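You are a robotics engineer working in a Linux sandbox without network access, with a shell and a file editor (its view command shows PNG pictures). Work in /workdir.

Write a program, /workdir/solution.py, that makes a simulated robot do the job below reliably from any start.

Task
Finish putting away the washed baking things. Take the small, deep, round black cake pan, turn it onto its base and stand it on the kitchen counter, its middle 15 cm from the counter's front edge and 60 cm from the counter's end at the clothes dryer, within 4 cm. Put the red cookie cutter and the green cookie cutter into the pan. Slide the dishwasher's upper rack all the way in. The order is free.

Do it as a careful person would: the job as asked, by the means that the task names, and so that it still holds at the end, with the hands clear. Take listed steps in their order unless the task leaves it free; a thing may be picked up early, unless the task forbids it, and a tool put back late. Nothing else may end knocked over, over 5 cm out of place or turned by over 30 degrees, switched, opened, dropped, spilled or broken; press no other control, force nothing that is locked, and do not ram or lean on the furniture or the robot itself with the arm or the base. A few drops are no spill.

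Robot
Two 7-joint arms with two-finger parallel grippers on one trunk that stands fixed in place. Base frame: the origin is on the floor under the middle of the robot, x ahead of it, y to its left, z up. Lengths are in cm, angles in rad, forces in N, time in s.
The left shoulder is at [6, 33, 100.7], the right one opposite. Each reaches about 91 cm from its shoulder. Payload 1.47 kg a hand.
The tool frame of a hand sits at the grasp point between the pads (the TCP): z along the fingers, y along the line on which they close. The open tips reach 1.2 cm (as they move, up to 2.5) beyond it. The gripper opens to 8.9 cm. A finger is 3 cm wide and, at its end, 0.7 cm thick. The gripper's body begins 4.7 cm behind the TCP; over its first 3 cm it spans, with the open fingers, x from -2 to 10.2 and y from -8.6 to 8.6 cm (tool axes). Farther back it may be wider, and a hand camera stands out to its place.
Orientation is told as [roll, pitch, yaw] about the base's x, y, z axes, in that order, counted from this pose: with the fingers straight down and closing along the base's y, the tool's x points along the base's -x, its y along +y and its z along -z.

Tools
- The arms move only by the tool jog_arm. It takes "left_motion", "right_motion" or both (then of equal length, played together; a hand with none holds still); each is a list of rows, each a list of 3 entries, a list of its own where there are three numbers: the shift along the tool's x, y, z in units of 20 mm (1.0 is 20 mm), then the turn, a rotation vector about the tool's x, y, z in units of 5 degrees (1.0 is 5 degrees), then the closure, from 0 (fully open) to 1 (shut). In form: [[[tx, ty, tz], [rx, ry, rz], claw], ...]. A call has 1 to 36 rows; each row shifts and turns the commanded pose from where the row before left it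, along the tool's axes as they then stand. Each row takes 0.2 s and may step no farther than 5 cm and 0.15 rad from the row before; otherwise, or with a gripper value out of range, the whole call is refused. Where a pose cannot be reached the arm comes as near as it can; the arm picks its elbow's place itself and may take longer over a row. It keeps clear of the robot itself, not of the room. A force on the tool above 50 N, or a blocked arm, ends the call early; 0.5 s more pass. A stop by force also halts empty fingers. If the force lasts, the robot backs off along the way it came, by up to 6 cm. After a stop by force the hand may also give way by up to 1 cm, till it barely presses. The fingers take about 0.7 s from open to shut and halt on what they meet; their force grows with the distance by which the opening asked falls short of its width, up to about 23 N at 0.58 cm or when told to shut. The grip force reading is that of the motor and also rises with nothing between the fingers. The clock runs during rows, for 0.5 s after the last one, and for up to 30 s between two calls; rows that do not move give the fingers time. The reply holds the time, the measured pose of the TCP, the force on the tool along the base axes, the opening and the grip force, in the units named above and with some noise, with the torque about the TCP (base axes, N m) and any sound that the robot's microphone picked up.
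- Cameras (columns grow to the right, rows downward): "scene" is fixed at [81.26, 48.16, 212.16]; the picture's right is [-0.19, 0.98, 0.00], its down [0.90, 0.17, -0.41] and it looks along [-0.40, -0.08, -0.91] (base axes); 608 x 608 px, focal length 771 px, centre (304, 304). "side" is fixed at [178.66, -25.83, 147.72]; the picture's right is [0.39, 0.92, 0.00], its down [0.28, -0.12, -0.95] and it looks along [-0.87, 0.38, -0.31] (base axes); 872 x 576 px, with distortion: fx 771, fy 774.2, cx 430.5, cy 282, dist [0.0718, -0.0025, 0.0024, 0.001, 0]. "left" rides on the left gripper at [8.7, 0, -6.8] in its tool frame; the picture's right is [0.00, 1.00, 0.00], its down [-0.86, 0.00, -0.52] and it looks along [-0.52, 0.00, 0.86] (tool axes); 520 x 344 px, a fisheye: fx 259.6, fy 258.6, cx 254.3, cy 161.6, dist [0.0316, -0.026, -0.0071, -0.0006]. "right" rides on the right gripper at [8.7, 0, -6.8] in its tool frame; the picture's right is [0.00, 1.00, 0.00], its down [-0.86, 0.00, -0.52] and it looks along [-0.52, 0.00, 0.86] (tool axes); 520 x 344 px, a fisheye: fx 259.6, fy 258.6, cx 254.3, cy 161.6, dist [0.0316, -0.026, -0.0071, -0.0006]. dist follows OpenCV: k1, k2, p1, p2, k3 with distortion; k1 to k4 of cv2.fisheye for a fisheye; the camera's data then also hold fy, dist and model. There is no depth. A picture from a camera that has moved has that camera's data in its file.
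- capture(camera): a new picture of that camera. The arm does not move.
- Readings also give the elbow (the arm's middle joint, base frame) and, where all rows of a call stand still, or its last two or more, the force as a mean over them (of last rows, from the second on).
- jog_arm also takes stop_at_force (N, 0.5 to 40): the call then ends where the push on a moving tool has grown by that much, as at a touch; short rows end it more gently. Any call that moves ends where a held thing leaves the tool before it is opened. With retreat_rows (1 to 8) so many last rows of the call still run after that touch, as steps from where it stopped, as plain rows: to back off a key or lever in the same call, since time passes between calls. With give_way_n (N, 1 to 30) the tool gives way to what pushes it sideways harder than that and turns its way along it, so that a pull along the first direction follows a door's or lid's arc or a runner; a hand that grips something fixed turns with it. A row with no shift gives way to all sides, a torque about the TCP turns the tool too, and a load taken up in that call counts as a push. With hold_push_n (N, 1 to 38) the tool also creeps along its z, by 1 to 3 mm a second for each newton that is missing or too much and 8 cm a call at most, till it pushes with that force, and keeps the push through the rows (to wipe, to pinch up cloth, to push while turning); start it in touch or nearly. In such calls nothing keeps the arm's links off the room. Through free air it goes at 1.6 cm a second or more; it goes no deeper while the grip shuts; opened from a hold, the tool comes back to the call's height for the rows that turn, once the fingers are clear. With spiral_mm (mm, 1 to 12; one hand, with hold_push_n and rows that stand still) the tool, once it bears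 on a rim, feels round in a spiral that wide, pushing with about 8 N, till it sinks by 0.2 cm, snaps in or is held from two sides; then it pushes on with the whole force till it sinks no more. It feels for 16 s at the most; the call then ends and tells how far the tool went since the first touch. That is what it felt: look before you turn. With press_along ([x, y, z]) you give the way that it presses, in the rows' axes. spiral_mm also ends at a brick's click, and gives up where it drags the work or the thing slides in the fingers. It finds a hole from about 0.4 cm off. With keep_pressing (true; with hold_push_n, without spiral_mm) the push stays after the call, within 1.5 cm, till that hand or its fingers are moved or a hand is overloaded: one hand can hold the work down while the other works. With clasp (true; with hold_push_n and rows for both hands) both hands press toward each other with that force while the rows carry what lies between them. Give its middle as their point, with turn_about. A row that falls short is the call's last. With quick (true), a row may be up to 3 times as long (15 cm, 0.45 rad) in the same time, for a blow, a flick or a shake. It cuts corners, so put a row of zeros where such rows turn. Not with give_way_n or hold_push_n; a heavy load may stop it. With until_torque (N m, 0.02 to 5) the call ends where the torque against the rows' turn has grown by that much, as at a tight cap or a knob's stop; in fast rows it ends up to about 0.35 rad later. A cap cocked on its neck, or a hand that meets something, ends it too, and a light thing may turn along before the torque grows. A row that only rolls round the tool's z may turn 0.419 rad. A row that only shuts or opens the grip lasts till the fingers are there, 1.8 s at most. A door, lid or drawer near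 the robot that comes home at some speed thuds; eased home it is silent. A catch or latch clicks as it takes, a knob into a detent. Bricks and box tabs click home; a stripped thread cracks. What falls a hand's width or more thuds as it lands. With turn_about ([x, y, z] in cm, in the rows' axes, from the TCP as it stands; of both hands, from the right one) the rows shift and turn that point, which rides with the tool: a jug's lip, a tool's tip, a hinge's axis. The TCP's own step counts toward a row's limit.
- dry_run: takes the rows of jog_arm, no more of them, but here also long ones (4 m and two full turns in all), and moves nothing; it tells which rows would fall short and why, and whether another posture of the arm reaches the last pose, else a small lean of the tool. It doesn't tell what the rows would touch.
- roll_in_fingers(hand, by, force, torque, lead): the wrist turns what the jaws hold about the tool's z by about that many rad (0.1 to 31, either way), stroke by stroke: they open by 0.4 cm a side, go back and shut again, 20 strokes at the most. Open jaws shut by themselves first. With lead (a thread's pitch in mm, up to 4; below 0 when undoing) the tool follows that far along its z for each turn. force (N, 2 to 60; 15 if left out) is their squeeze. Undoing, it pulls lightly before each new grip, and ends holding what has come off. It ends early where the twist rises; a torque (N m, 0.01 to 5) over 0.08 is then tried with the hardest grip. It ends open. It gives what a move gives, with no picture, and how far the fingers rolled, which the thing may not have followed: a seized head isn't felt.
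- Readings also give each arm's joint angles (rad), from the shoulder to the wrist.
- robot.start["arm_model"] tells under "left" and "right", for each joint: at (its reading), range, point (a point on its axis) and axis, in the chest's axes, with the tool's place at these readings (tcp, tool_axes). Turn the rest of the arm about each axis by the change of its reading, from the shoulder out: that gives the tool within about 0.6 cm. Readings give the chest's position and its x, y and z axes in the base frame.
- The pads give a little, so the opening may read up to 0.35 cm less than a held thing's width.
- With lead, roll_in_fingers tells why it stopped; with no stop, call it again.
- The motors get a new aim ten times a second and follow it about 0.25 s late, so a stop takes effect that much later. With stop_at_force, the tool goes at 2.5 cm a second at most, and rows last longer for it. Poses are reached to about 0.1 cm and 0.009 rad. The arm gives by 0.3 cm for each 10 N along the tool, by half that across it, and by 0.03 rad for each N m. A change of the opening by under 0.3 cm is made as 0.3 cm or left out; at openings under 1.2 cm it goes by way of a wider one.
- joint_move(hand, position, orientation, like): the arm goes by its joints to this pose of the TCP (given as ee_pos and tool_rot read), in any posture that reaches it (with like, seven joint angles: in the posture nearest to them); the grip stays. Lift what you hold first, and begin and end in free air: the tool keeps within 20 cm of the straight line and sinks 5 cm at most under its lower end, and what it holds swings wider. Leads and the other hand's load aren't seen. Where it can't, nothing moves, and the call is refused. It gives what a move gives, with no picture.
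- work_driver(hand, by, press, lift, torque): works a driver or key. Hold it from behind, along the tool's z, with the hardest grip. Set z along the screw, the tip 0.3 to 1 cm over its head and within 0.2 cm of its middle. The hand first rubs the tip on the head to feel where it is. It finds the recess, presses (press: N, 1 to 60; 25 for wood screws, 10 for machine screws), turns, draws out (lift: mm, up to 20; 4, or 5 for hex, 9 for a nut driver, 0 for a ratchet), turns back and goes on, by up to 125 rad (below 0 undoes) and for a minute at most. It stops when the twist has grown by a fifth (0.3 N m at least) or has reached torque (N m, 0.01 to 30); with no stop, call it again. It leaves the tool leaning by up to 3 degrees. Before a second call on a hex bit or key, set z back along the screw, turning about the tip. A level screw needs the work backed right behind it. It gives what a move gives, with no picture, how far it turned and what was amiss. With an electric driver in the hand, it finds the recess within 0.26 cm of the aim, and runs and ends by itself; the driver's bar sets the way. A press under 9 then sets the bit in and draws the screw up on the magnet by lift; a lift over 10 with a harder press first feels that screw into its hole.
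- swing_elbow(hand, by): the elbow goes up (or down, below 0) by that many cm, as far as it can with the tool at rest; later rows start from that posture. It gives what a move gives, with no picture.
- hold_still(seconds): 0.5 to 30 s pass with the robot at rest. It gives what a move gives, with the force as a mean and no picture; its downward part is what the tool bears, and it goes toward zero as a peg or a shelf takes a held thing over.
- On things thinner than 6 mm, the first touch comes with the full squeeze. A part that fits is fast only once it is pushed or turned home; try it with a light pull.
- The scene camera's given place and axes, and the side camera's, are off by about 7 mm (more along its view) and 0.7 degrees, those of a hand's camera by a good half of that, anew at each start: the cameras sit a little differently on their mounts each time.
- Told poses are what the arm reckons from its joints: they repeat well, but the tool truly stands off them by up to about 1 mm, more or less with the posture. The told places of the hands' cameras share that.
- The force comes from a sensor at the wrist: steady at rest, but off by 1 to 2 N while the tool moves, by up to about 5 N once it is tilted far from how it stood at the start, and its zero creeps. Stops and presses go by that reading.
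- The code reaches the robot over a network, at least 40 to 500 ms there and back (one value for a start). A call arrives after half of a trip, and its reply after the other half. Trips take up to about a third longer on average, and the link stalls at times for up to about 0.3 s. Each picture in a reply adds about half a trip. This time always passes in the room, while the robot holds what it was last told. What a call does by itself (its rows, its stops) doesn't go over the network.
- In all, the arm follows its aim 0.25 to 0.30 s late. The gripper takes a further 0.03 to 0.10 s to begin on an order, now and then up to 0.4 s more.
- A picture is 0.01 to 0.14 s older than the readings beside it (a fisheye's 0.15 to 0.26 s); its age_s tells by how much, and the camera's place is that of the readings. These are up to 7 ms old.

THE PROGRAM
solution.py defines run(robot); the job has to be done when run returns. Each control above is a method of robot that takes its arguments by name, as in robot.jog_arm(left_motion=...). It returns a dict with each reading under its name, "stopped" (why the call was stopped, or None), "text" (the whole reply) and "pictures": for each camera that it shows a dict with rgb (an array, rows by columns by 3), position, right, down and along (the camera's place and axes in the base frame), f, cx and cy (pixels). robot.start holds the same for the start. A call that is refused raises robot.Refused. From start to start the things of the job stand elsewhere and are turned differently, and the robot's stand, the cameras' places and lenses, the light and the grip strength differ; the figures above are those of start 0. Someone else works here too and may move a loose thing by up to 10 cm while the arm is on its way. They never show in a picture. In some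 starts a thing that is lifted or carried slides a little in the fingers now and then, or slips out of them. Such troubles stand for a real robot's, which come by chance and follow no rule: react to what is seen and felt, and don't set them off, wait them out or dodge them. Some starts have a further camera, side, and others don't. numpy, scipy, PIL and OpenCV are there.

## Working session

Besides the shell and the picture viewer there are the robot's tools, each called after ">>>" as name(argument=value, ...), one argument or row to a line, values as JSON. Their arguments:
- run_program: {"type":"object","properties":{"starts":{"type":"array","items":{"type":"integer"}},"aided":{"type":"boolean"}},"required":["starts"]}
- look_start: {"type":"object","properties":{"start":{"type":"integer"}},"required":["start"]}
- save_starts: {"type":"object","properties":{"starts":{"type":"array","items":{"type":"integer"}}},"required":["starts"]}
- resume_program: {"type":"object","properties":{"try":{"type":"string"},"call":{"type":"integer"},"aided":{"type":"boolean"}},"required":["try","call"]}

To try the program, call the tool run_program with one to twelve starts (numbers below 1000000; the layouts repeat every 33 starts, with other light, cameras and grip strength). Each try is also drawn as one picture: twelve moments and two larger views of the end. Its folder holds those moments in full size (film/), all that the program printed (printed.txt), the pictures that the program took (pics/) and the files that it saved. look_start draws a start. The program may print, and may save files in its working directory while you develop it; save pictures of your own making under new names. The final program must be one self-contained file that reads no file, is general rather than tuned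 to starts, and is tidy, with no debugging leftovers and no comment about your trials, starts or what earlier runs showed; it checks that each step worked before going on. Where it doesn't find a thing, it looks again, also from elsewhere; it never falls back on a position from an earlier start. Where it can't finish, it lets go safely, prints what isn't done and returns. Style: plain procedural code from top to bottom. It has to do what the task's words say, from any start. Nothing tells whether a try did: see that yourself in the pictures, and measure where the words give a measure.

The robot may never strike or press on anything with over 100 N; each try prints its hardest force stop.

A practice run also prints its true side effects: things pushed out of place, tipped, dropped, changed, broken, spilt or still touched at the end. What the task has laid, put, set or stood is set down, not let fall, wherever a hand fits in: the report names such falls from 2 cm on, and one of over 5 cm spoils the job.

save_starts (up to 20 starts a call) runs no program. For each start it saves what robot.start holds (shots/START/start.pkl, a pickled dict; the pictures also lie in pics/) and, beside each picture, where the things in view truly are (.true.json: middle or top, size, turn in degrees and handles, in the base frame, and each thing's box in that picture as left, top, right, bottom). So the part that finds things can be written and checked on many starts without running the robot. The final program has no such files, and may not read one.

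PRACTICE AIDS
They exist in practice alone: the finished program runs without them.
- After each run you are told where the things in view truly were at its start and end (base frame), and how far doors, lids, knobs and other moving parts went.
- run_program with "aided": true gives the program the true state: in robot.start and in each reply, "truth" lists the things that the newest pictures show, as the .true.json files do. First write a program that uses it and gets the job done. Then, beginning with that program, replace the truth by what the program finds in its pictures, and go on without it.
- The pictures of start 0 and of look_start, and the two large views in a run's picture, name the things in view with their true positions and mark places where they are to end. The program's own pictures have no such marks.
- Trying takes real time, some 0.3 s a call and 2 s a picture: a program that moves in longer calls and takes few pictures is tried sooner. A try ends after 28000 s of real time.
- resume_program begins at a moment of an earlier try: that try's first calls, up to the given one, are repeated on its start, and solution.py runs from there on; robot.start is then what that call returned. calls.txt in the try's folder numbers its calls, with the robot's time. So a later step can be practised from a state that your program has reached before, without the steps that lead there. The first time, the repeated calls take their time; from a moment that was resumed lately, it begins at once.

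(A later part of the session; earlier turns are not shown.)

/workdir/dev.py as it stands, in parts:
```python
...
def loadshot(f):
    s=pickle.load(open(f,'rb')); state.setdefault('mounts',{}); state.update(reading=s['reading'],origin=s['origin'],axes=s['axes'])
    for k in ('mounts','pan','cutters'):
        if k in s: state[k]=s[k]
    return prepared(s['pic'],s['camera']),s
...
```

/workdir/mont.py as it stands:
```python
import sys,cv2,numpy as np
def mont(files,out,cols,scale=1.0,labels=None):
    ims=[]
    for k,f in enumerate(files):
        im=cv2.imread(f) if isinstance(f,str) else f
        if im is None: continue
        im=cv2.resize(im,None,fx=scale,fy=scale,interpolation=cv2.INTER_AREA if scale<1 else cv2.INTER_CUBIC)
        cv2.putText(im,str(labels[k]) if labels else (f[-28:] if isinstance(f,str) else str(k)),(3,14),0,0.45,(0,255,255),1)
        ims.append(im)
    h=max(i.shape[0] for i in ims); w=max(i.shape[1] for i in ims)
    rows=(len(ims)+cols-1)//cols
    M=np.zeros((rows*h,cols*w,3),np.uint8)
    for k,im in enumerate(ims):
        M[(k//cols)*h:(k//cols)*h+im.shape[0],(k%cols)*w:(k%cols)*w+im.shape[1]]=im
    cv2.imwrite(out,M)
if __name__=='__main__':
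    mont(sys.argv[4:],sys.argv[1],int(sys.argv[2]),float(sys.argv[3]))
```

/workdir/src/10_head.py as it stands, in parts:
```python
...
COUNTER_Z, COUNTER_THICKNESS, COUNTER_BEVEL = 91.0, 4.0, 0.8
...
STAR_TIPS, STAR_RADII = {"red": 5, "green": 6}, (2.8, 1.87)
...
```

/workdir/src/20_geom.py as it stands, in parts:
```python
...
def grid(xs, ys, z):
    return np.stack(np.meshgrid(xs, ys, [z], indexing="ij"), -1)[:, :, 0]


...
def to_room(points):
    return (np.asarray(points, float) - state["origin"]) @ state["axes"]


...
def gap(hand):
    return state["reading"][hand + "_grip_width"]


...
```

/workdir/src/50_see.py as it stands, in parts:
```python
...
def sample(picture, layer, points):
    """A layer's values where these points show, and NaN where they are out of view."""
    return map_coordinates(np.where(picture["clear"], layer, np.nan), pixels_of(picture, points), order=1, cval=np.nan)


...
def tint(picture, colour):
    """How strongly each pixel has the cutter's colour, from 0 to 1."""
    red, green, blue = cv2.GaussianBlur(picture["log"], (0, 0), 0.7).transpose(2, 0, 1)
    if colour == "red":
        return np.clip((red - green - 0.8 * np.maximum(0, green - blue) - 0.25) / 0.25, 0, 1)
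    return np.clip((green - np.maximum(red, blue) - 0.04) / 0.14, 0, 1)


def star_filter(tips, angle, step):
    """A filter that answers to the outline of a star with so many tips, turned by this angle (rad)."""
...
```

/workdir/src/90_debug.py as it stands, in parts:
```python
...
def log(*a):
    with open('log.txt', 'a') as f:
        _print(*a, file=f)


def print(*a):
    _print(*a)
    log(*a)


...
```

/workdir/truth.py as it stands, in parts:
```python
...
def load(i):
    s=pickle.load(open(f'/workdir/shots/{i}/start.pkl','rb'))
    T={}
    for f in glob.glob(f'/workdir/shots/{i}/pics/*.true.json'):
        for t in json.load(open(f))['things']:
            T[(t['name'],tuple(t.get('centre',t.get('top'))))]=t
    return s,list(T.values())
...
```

```bash
cd /workdir && python3 - <<'E'
import pickle,cv2,numpy as np
from mont import mont
ims=[];lab=[]
for s,ns in ((8,(7,8)),(13,(9,10)),(15,(9,10))):
    for n in ns:
        d=pickle.load(open(f'runs/012_start{s}/shot_{n:03d}.pkl','rb')); im=d['pic']['rgb'][:,:,::-1]
        if im.shape[0]>400: im=cv2.resize(im,None,fx=344/im.shape[0],fy=344/im.shape[0],interpolation=cv2.INTER_AREA)
        ims.append(cv2.convertScaleAbs(im,alpha=1.4)); lab.append(f'{s} {n}')
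        if n==ns[0]: print([t for t in d['truth'] if t['name']=='cake pan'])
mont(ims,'v/a.png',2,1.4,lab)
E
```

```text
[{'name': 'cake pan', 'centre': [68.6, 0.6, 67.9], 'size': [15.8, 15.4, 4.2], 'yaw': 177.0, 'tilt': 0, 'foot_top_z': [65.7, 70.0]}]
[{'name': 'cake pan', 'centre': [63.0, -10.2, 67.9], 'size': [15.8, 15.4, 4.2], 'yaw': -108.0, 'tilt': 0, 'foot_top_z': [65.7, 70.0]}]
[{'name': 'cake pan', 'centre': [69.7, -18.9, 67.9], 'size': [15.8, 15.4, 4.2], 'yaw': -104.0, 'tilt': 0, 'foot_top_z': [65.7, 70.0]}]
```

View /workdir/v/a.png

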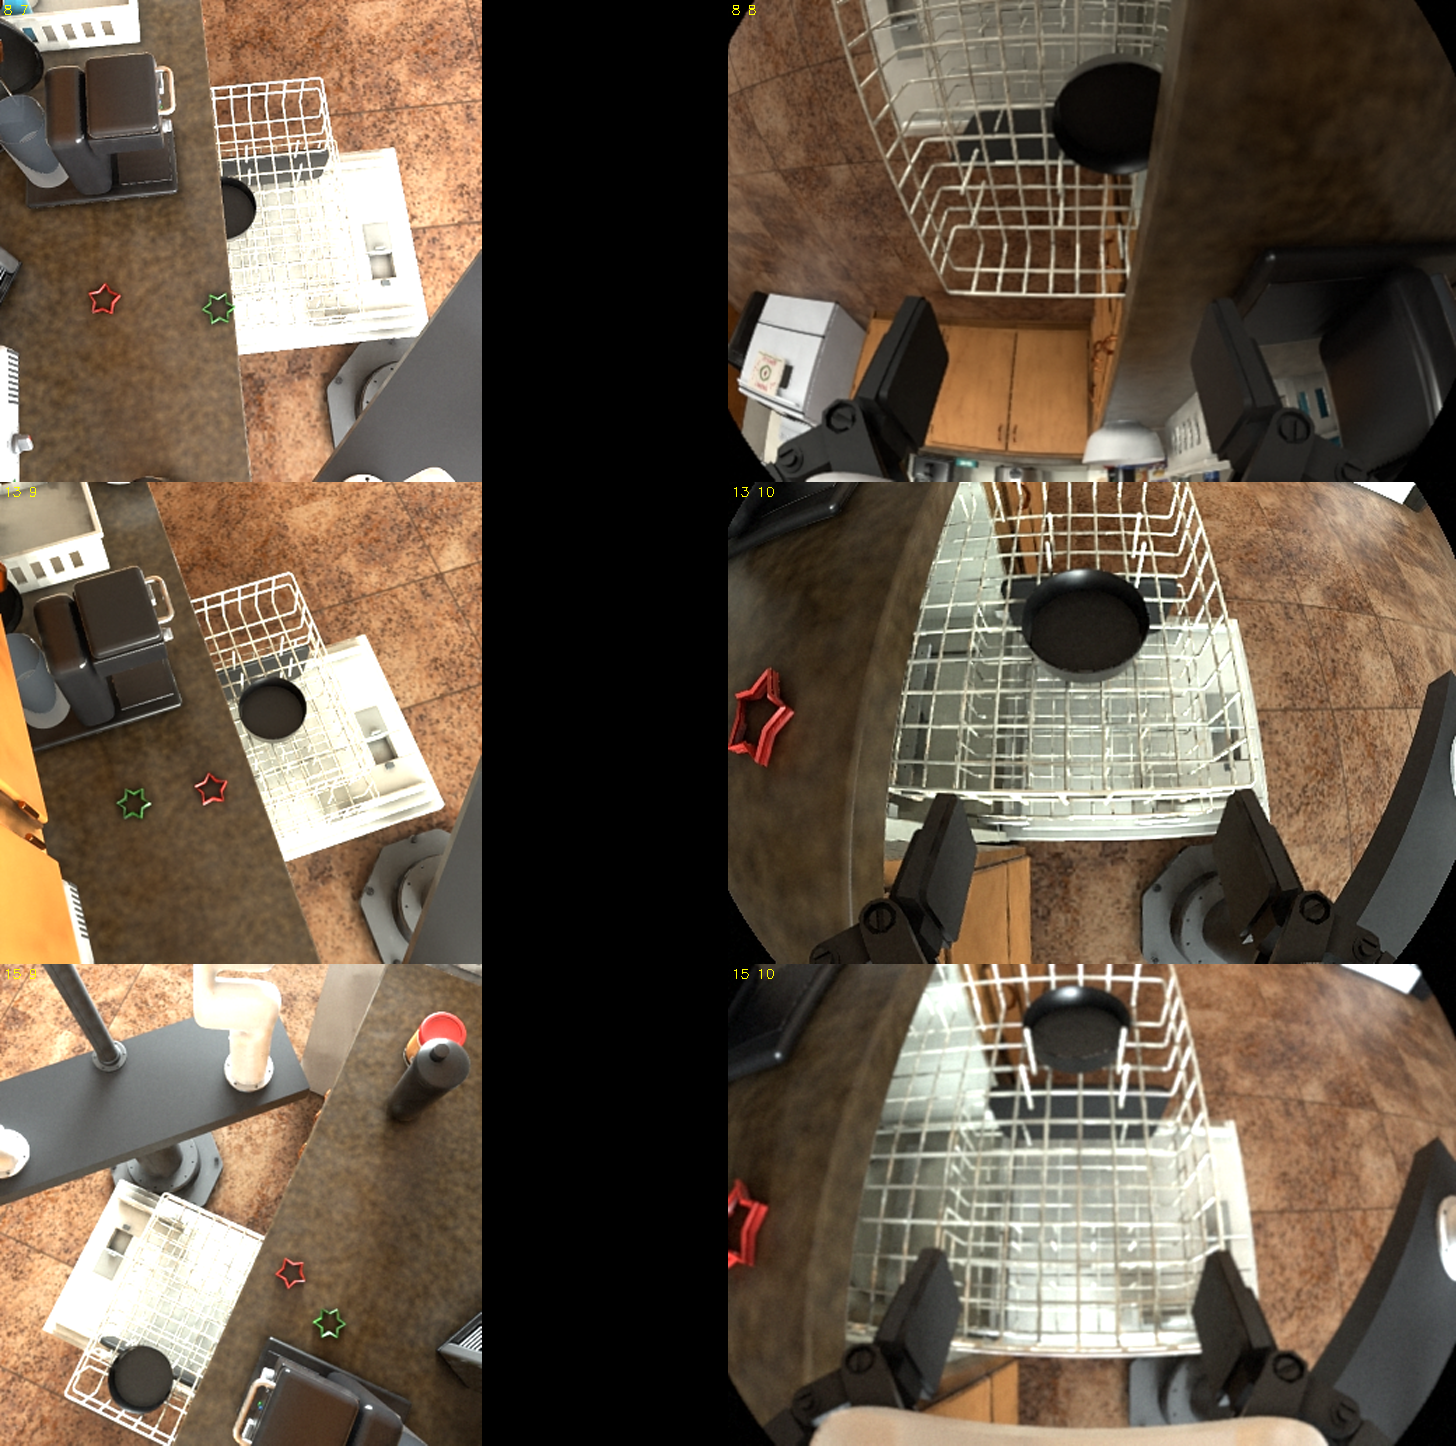

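```bash
cd /workdir && for s in 8 13 15; do echo == $s; grep -n -B7 -A8 injected runs/012_start$s/log.txt | cut -c1-200; done; ls runs/012_start15 | head -50
```

```text
== 8
56-jog right 13 {'stop_at_force': 4} t=63.8 p=[ 45.91 -11.38  80.87] F=[-0.1  0.1 -0.3] M=[ 0.01 -0.06 -0.01] w=3.4 g=0.2 stop= 
57-jog right 2 {} t=65.3 p=[ 45.88 -11.39  80.83] F=[-0.9 -0.4 -0.3] M=[0.01 0.02 0.02] w=0.76 g=27.9 stop= 
58-jog right 10 {} t=68.0 p=[ 45.89 -11.43  92.39] F=[-0.1 -0.2 -2.3] M=[ 0.05 -0.04  0.  ] w=0.76 g=28.1 stop= 
59-shot 6 right [('cake ', [46.0, -12.9, 85.1], 82, -134.0), ('cooki', [11.4, 23.9, 91.6], 0, 54.0), ('cooki', [7.4, 2.5, 91.6], 0, 14.0)]
60-jog right 7 {} t=70.3 p=[ 39.45 -11.48  95.99] F=[ 0.2 -0.4 -2.2] M=[ 0.08 -0.08  0.03] w=0.76 g=28.2 stop= 
61-jog right 2 {} t=71.7 p=[ 39.38 -11.5   95.91] F=[ 0.2 -0.1 -0.3] M=[ 0.04 -0.01  0.01] w=3.28 g=0.1 stop= 
62-jog right 2 {} t=75.3 p=[ 39.38 -11.5   95.91] F=[ 0.2 -0.1 -0.2] M=[0.01 0.   0.01] w=0.0 g=22.6 stop= 
63:Trouble: injected ('pan', 1, 0.5)
64-jog right 2 {} t=76.5 p=[ 39.38 -11.5   95.91] F=[ 0.  -0.1 -0.3] M=[ 0.03 -0.03  0.  ] w=0.0 g=23.1 stop= 
65-jog right 5 {} t=78.2 p=[ 39.34 -11.51 102.95] F=[ 0.   0.  -0.3] M=[ 0.02 -0.04 -0.02] w=0.0 g=22.7 stop= 
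66-swing right [-1.73 -0.21  1.8   1.92 -0.4   0.82  0.16] [ 0.03 -0.04 -0.05 -0.    0.06 -0.01 -0.04] t=80.0 p=[ 55.26 -27.38 104.79] F=[ 0.4 -0.1 -0.4] M=[-0.    0.01  0.01] w=0.0 g=22.6 stop= 
67-swing right [-1.38 -0.29  1.13  1.85 -0.3   1.18  0.68] [ 0.   -0.01 -0.01  0.01  0.   -0.01 -0.  ] t=81.7 p=[ 59.79 -46.07 112.91] F=[ 0.1 -0.2 -0.1] M=[0.01 0.01 0.02] w=0.0 g=22.8 stop= 
68-swing right [-1.04 -0.38  0.45  1.77 -0.2   1.53  1.19] [ 0.03  0.   -0.02  0.   -0.01  0.    0.01] t=83.4 p=[ 54.38 -63.01 120.57] F=[-0.1 -0.6 -0.1] M=[0.06 0.   0.03] w=0.0 g=23.0 stop= 
69-swing right [-0.69 -0.46 -0.22  1.7  -0.1   1.89  1.7 ] [-0.01  0.    0.01 -0.    0.    0.   -0.  ] t=85.9 p=[ 43.99 -76.08 122.71] F=[-0.1 -0.3 -0.3] M=[ 0.03 -0.01  0.  ] w=0.0 g=22.8 stop= 
70-shot 7 scene [('cake ', [35.4, -0.3, 67.9], 0, 177.0), ('cooki', [11.4, 23.9, 91.6], 0, 54.0), ('cooki', [7.4, 2.5, 91.6], 0, 14.0)]
71-cutter red 0.81 [12.  22.8] 
== 13
55-jog right 15 {} t=66.4 p=[ 32.24 -12.16 100.  ] F=[-0.1  0.4 -1.7] M=[-0.01 -0.13  0.  ] w=0.76 g=27.0 stop= 
56-shot 7 scene [('cake ', [25.0, -13.2, 98.6], 4, -137.0), ('cooki', [14.2, 8.1, 91.6], 0, 54.0), ('cooki', [16.2, 22.4, 91.6], 0, -123.0)]
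57-cutter red 0.8 [13.   7.4] 
58-cutter green 0.8 [14.8 21.6] 
59-jog right 1 {} t=68.0 p=[ 30.86 -10.78  99.9 ] F=[-0.2 -0.1 -1.9] M=[ 0.04 -0.16 -0.02] w=0.76 g=26.8 stop= 
60-jog right 2 {} t=69.6 p=[ 30.82 -10.85  99.86] F=[-0.1 -0.1  0. ] M=[ 0.02 -0.01 -0.01] w=3.29 g=0.0 stop= heard: thud
61-jog right 2 {} t=73.5 p=[ 30.82 -10.85  99.87] F=[0.1 0.1 0.1] M=[-0.01  0.02  0.01] w=0.0 g=21.8 stop= 
62:Trouble: injected ('pan', 2, 0.1)
63-jog right 2 {} t=74.7 p=[ 30.82 -10.85  99.87] F=[-0.1 -0.1  0.1] M=[-0.01 -0.01  0.  ] w=0.0 g=21.5 stop= 
64-jog right 5 {} t=76.4 p=[ 30.88 -10.89 106.88] F=[ 0.1  0.1 -0.1] M=[-0.01  0.01  0.  ] w=0.0 g=21.3 stop= 
65-swing right [-0.01 -0.01  0.08  1.72  0.26  1.16 -0.14] [ 0.  0. -0. -0.  0. -0. -0.] t=79.5 p=[ 42.01 -24.13 112.03] F=[-0.1  0.4  0.2] M=[-0.06 -0.   -0.01] w=0.0 g=21.9 stop= 
66-swing right [-0.13 -0.17 -0.08  1.71  0.1   1.41  0.52] [-0.04 -0.    0.03  0.    0.01 -0.   -0.  ] t=81.2 p=[ 48.01 -41.27 116.92] F=[ 0.4  0.2 -0.2] M=[-0.03  0.06  0.  ] w=0.0 g=21.5 stop= 
67-swing right [-0.26 -0.34 -0.24  1.7  -0.05  1.66  1.17] [-0.02 -0.    0.01  0.    0.01 -0.    0.  ] t=82.8 p=[ 47.2  -59.67 120.77] F=[ 0.3 -0.3  0. ] M=[0.01 0.06 0.  ] w=0.0 g=21.5 stop= 
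68-swing right [-0.38 -0.5  -0.4   1.69 -0.2   1.91  1.82] [ 0.03 -0.   -0.01 -0.   -0.01  0.    0.01] t=85.3 p=[ 39.44 -76.11 122.69] F=[ 0.  -0.1  0.1] M=[0.01 0.01 0.01] w=0.0 g=21.8 stop= 
69-plan a view of the counter left 0.46 1 [  3.2   9.5 113.9] [-0.15  0.25 -0.96] [-0.48  0.83  0.29] None cpu=12
70-swing left [ 0.43 -0.35 -0.42  1.56 -0.41  1.84  1.9 ] [-0.04 -0.    0.02  0.    0.01 -0.   -0.01] t=87.6 p=[-21.14  11.51 125.06] F=[-0.1  0.1 -0.3] M=[-0.01 -0.01  0.  ] w=8.4 g=0.1 stop= 
== 15
64-jog left 15 {} t=83.8 p=[ 31.12 -16.44  99.72] F=[-0.4 -0.2 -2.1] M=[-0.03 -0.16  0.  ] w=0.58 g=27.7 stop= 
65-shot 7 scene [('cake ', [24.6, -12.9, 98.0], 3, -136.0), ('cooki', [14.4, 8.8, 91.6], 0, -6.0), ('cooki', [24.7, 18.5, 91.6], 0, 156.0)]
66-cutter red 0.75 [15.4  8.2] 
67-cutter green 0.78 [25.6 17.8] 
68-jog left 13 {} t=87.5 p=[14.32  2.57 98.37] F=[-0.1 -0.1 -1.9] M=[-0.04 -0.13  0.  ] w=0.58 g=26.7 stop= 
69-jog left 2 {} t=88.8 p=[14.33  2.56 98.4 ] F=[-0.1 -0.  -0.2] M=[ 0.   -0.01  0.  ] w=3.1 g=0.0 stop= 
70-jog left 2 {} t=92.5 p=[14.32  2.55 98.39] F=[-0.6 -0.1 -0.2] M=[-0.02 -0.06  0.02] w=0.29 g=25.6 stop= 
71:Trouble: injected ('pan', 2, 0.7)
72-jog left 2 {} t=93.7 p=[14.32  2.55 98.39] F=[-0.5 -0.2 -0.1] M=[-0.01 -0.04  0.02] w=0.29 g=25.2 stop= 
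73-jog left 37 {} t=101.6 p=[ 44.52 -16.62  91.97] F=[ 0.3  0.4 -2.2] M=[-0.13  0.08 -0.05] w=0.29 g=25.0 stop= 
74-jog left 37 {} t=102.5 p=[ 45.26 -16.68  91.59] F=[ 0.4  0.3 -2.1] M=[-0.12  0.11 -0.03] w=0.29 g=25.4 stop= 
75-jog left 29 {'stop_at_force': 5} t=106.1 p=[ 45.32 -16.66  86.91] F=[ 0.3 -1.3  0.1] M=[-0.08  0.01 -0.07] w=0.29 g=25.3 stop=stopped in row 15 (left hand): the force on the tool changed by as much
76-jog left 2 {} t=107.5 p=[ 45.25 -16.51  86.87] F=[ 0.6  0.4 -0.2] M=[-0.04 -0.01 -0.06] w=2.09 g=0.0 stop= 
77-jog left 7 {} t=109.7 p=[ 36.01 -15.3   82.11] F=[0.2 0.8 0. ] M=[-0.03  0.03 -0.1 ] w=2.09 g=0.0 stop= 
78-plan a view of the counter left 0.85 1 [ -6.4  15.  113.9] [ 0.29 -0.   -0.96] [ 0.96 -0.    0.29] None cpu=12
79-swing left [ 0.34  0.24  0.13  2.19  1.96  0.82 -1.5 ] [ 0.  0. -0. -0. -0. -0. -0.] t=112.3 p=[ 33.13 -14.33  93.81] F=[0.8 0.5 0. ] M=[-0.04  0.03 -0.1 ] w=2.09 g=0.2 stop= 
calls.txt
film
film.png
log.txt
pics
printed.txt
shot_001.pkl
shot_002.pkl
shot_003.pkl
shot_004.pkl
shot_005.pkl
shot_006.pkl
shot_007.pkl
shot_008.pkl
shot_009.pkl
shot_010.pkl
shot_011.pkl
shot_012.pkl
shot_013.pkl
shot_014.pkl
shot_015.pkl
shot_016.pkl
shot_017.pkl
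shot_018.pkl
shot_019.pkl
shot_020.pkl
shot_021.pkl
shot_022.pkl
shot_023.pkl
shot_024.pkl
shot_025.pkl
shot_026.pkl
shot_027.pkl
shot_028.pkl
shot_029.pkl
shot_030.pkl
shot_031.pkl
shot_032.pkl
shot_033.pkl
shot_034.pkl
shot_035.pkl
shot_036.pkl
shot_037.pkl
shot_038.pkl
solution.py
```

```bash
cd /workdir && grep -h "set down" runs/0{09,10,11,12}*/log.txt | awk '{$1=$2="";print}' | tr -d '[]' | awk '{print $3}' | sort -n | tr '\n' ' '; echo; cat > t_held.py <<'E'
from dev import *
import re
def spot_at(picture,colour,height):
    step, tips = 0.2, STAR_TIPS[colour]
    points = grid(np.arange(-25, 62, step), np.arange(-5, 42, step), COUNTER_Z + height)
    whole = dict(picture, clear=np.ones_like(picture["clear"]))
    seen = np.nan_to_num(sample(whole, tint(picture, colour), points))
    scores = np.max([cv2.filter2D(seen, -1, star_filter(tips, angle, step), borderType=cv2.BORDER_CONSTANT)
                     for angle in np.linspace(0, 2 * np.pi / tips, 10, endpoint=False)], 0)
    scores = cv2.GaussianBlur(scores, (0, 0), 1.0)
    best = np.unravel_index(scores.argmax(), scores.shape)
    return points[best][:2],scores[best]
ims=[];lab=[]
for d in sorted(glob.glob('runs/0[01][0129]_*')):
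    try: L=open(d+'/log.txt').read().split('\n')
    except: continue
    col=None
    for l in L:
        if l.startswith('grip'): col=l.split()[1]
        if l.startswith('drop'): drop=np.array(re.findall(r'\[(.*?)\]',l)[0].split(),float); want=True
        if l.startswith('shot') and col and want:
            want=False; n=int(l.split()[1]); pic,s=loadshot(f'{d}/shot_{n:03d}.pkl')
            if s['camera']=='scene' or gap(s['camera'])>6.5: continue
            tr=[(to_room(t['centre']),t['tilt']) for t in (s['truth'] or []) if t['name']=='cookie mold' and t['centre'][2]>93]
            h=(tr[0][0][2]-91+0.2) if tr else 6.0
            xy,sc=spot_at(pic,col,h)
            print(d[5:],n,col,'score %.2f'%sc,'seen-plan',(xy-drop).round(1), ('true-plan %s h %.1f tilt %d'%((tr[0][0][:2]-drop).round(1),h,tr[0][1])) if tr else '')
            if len(ims)<12 and (sc<0.45 or len(ims)<4): ims.append(cv2.convertScaleAbs(s['pic']['rgb'][:,:,::-1],alpha=1.3)); lab.append(f'{d[5:]} {n} {sc:.2f}')
mont(ims,'v/a.png',3,1.0,lab)
E
python3 t_held.py
```

```text
-0.55 -0.53 -0.53 -0.5 -0.4 -0.39 -0.38 -0.37 -0.36 -0.34 -0.31 -0.29 -0.29 -0.29 -0.28 -0.27 -0.26 -0.26 -0.25 -0.25 -0.23 -0.18 -0.17 -0.12 -0.08 -0.07 -0.07 -0.06 -0.02 -0. 0. 0.03 0.04 0.06 0.08 0.09 0.09 0.09 0.09 0.09 0.09 0.1 0.1 0.1 0.1 0.1 0.11 0.11 0.11 0.12 0.13 0.13 0.13 0.13 0.14 0.14 0.16 0.16 0.16 0.17 0.17 0.18 0.18 0.21 0.22 0.22 0.25 0.26 0.27 0.43 0.43 0.46 0.58 0.6 0.6 0.87 2.88 3.01 
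010_start36 11 green score 0.71 seen-plan [0.1 0. ] true-plan [0.  0.1] h 6.0 tilt 1
010_start36 14 red score 0.70 seen-plan [0.5 0.2] true-plan [0.2 0.1] h 5.9 tilt 0
010_start38 6 green score 0.75 seen-plan [0.4 0. ] true-plan [0.6 0.1] h 3.5 tilt 0
010_start38 14 green score 0.59 seen-plan [-0.  0.] true-plan [0.  0.1] h 6.4 tilt 12
010_start38 17 red score 0.58 seen-plan [-0.   0.1] true-plan [-0.2 -0. ] h 6.5 tilt 12
010_start39 6 red score 0.76 seen-plan [-0.8  0. ] true-plan [-0.6  0.1] h 3.9 tilt 0
010_start39 14 red score 0.70 seen-plan [-0.3  0. ] true-plan [-0.2  0.1] h 5.8 tilt 0
010_start39 17 green score 0.68 seen-plan [ 0.6 -0.6] true-plan [ 0.7 -0.6] h 5.8 tilt 0
010_start41 11 red score 0.65 seen-plan [-0.1  0. ] true-plan [-0.2 -0.1] h 6.5 tilt 12
010_start41 14 green score 0.72 seen-plan [ 0.1 -0.1] true-plan [0.1 0.1] h 5.9 tilt 0
010_start44 6 red score 0.75 seen-plan [-0.2  0. ] true-plan [ 0.1 -0. ] h 4.0 tilt 0
010_start44 14 red score 0.78 seen-plan [-0.9  0.2] true-plan [-0.7  0.3] h 5.9 tilt 1
010_start44 17 green score 0.78 seen-plan [ 0.7 -0.7] true-plan [ 1.  -0.5] h 5.6 tilt 5
010_start46 11 red score 0.79 seen-plan [-0.2 -0.1] true-plan [ 0. -0.] h 6.0 tilt 0
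010_start46 14 green score 0.70 seen-plan [-0.6  0. ] true-plan [-0.4  0.2] h 6.4 tilt 12
010_start47 6 red score 0.75 seen-plan [-0.4  0.4] true-plan [-0.4  0.5] h 3.9 tilt 0
010_start47 14 green score 0.58 seen-plan [-0.2  0.2] true-plan [-0.1  0.2] h 6.3 tilt 12
010_start47 17 red score 0.66 seen-plan [-0.1  0.6] true-plan [0.  0.6] h 5.9 tilt 0
010_start48 11 red score 0.76 seen-plan [-1.1  0.4] true-plan [-1.1  0.5] h 5.9 tilt 1
010_start48 14 green score 0.64 seen-plan [-0.   0.1] true-plan [0.3 0. ] h 6.2 tilt 12
010_start49 6 red score 0.72 seen-plan [-0.  -0.2] true-plan [ 0.1 -0. ] h 4.0 tilt 1
010_start49 9 green score 0.70 seen-plan [-0.6  0.4] true-plan [-0.3  0.4] h 4.0 tilt 0
010_start49 17 red score 0.75 seen-plan [-0.1 -0.1] true-plan [-0.  0.] h 5.9 tilt 0
010_start49 20 green score 0.76 seen-plan [-0.  -0.1] true-plan [ 0. -0.] h 5.7 tilt 1
010_start50 11 red score 0.43 seen-plan [-0.1 -0.4] true-plan [0.2 0. ] h 6.9 tilt 25
010_start50 14 green score 0.68 seen-plan [-0.  -0.1] true-plan [-0.1  0.1] h 6.3 tilt 12
011_start119 6 red score 0.26 seen-plan [-1.   1.8] 
011_start119 9 green score 0.31 seen-plan [-1.  2.] 
011_start119 17 green score 0.55 seen-plan [-1.4  0. ] 
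011_start119 20 red score 0.58 seen-plan [ 0.4 -0.1] 
011_start120 6 green score 0.32 seen-plan [-1.8  0.8] 
011_start120 14 red score 0.67 seen-plan [-0.1  0.5] 
011_start120 17 green score 0.68 seen-plan [0.1 0.3] 
011_start121 11 green score 0.71 seen-plan [ 0.5 -0.3] 
011_start121 14 red score 0.38 seen-plan [-0.3  0. ] 
011_start122 11 green score 0.77 seen-plan [0.2 0. ] 
011_start122 14 red score 0.71 seen-plan [-0.4  0.3] 
011_start123 6 red score 0.32 seen-plan [-2.   1.4] 
011_start123 14 red score 0.75 seen-plan [-0.4  0.6] 
011_start123 17 green score 0.62 seen-plan [-0.3  0.3] 
011_start124 6 green score 0.36 seen-plan [-2.   0.4] 
011_start124 14 green score 0.80 seen-plan [-0.2 -0.1] 
011_start124 17 red score 0.45 seen-plan [-0.4 -0.1] 
011_start125 6 green score 0.22 seen-plan [-3.4 -2.4] 
011_start125 14 green score 0.65 seen-plan [0.1 0.1] 
011_start125 17 red score 0.60 seen-plan [-0.4  0.1] 
011_start126 11 green score 0.79 seen-plan [0.2 0.1] 
011_start126 14 red score 0.65 seen-plan [ 0.2 -0.1] 
012_start17 14 red score 0.60 seen-plan [-0.6 -0.4] true-plan [-0.4 -0.4] h 6.6 tilt 168
012_start17 17 green score 0.65 seen-plan [-0.2  0. ] true-plan [0. 0.] h 6.4 tilt 11
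012_start3 14 green score 0.62 seen-plan [ 0.1 -0.1] true-plan [-0.1 -0.1] h 6.0 tilt 0
012_start3 17 red score 0.67 seen-plan [0.1 0. ] true-plan [-0.2  0. ] h 5.9 tilt 1
012_start5 7 green score 0.75 seen-plan [-0.2 -0.2] true-plan [ 0.2 -0. ] h 3.7 tilt 0
012_start5 18 green score 0.60 seen-plan [-0.7  0.1] true-plan [-0.9  0.1] h 6.7 tilt 12
012_start5 22 green score 0.68 seen-plan [-0.7 -1.3] true-plan [-0.6 -1.3] h 6.3 tilt 12
012_start5 25 green score 0.66 seen-plan [-0.6 -0.3] true-plan [-0.6 -0.3] h 6.5 tilt 12
012_start5 28 red score 0.66 seen-plan [0.5 0.1] true-plan [0.7 0.3] h 6.6 tilt 12grep: runs/009*/log.txt: No such file or directory
```

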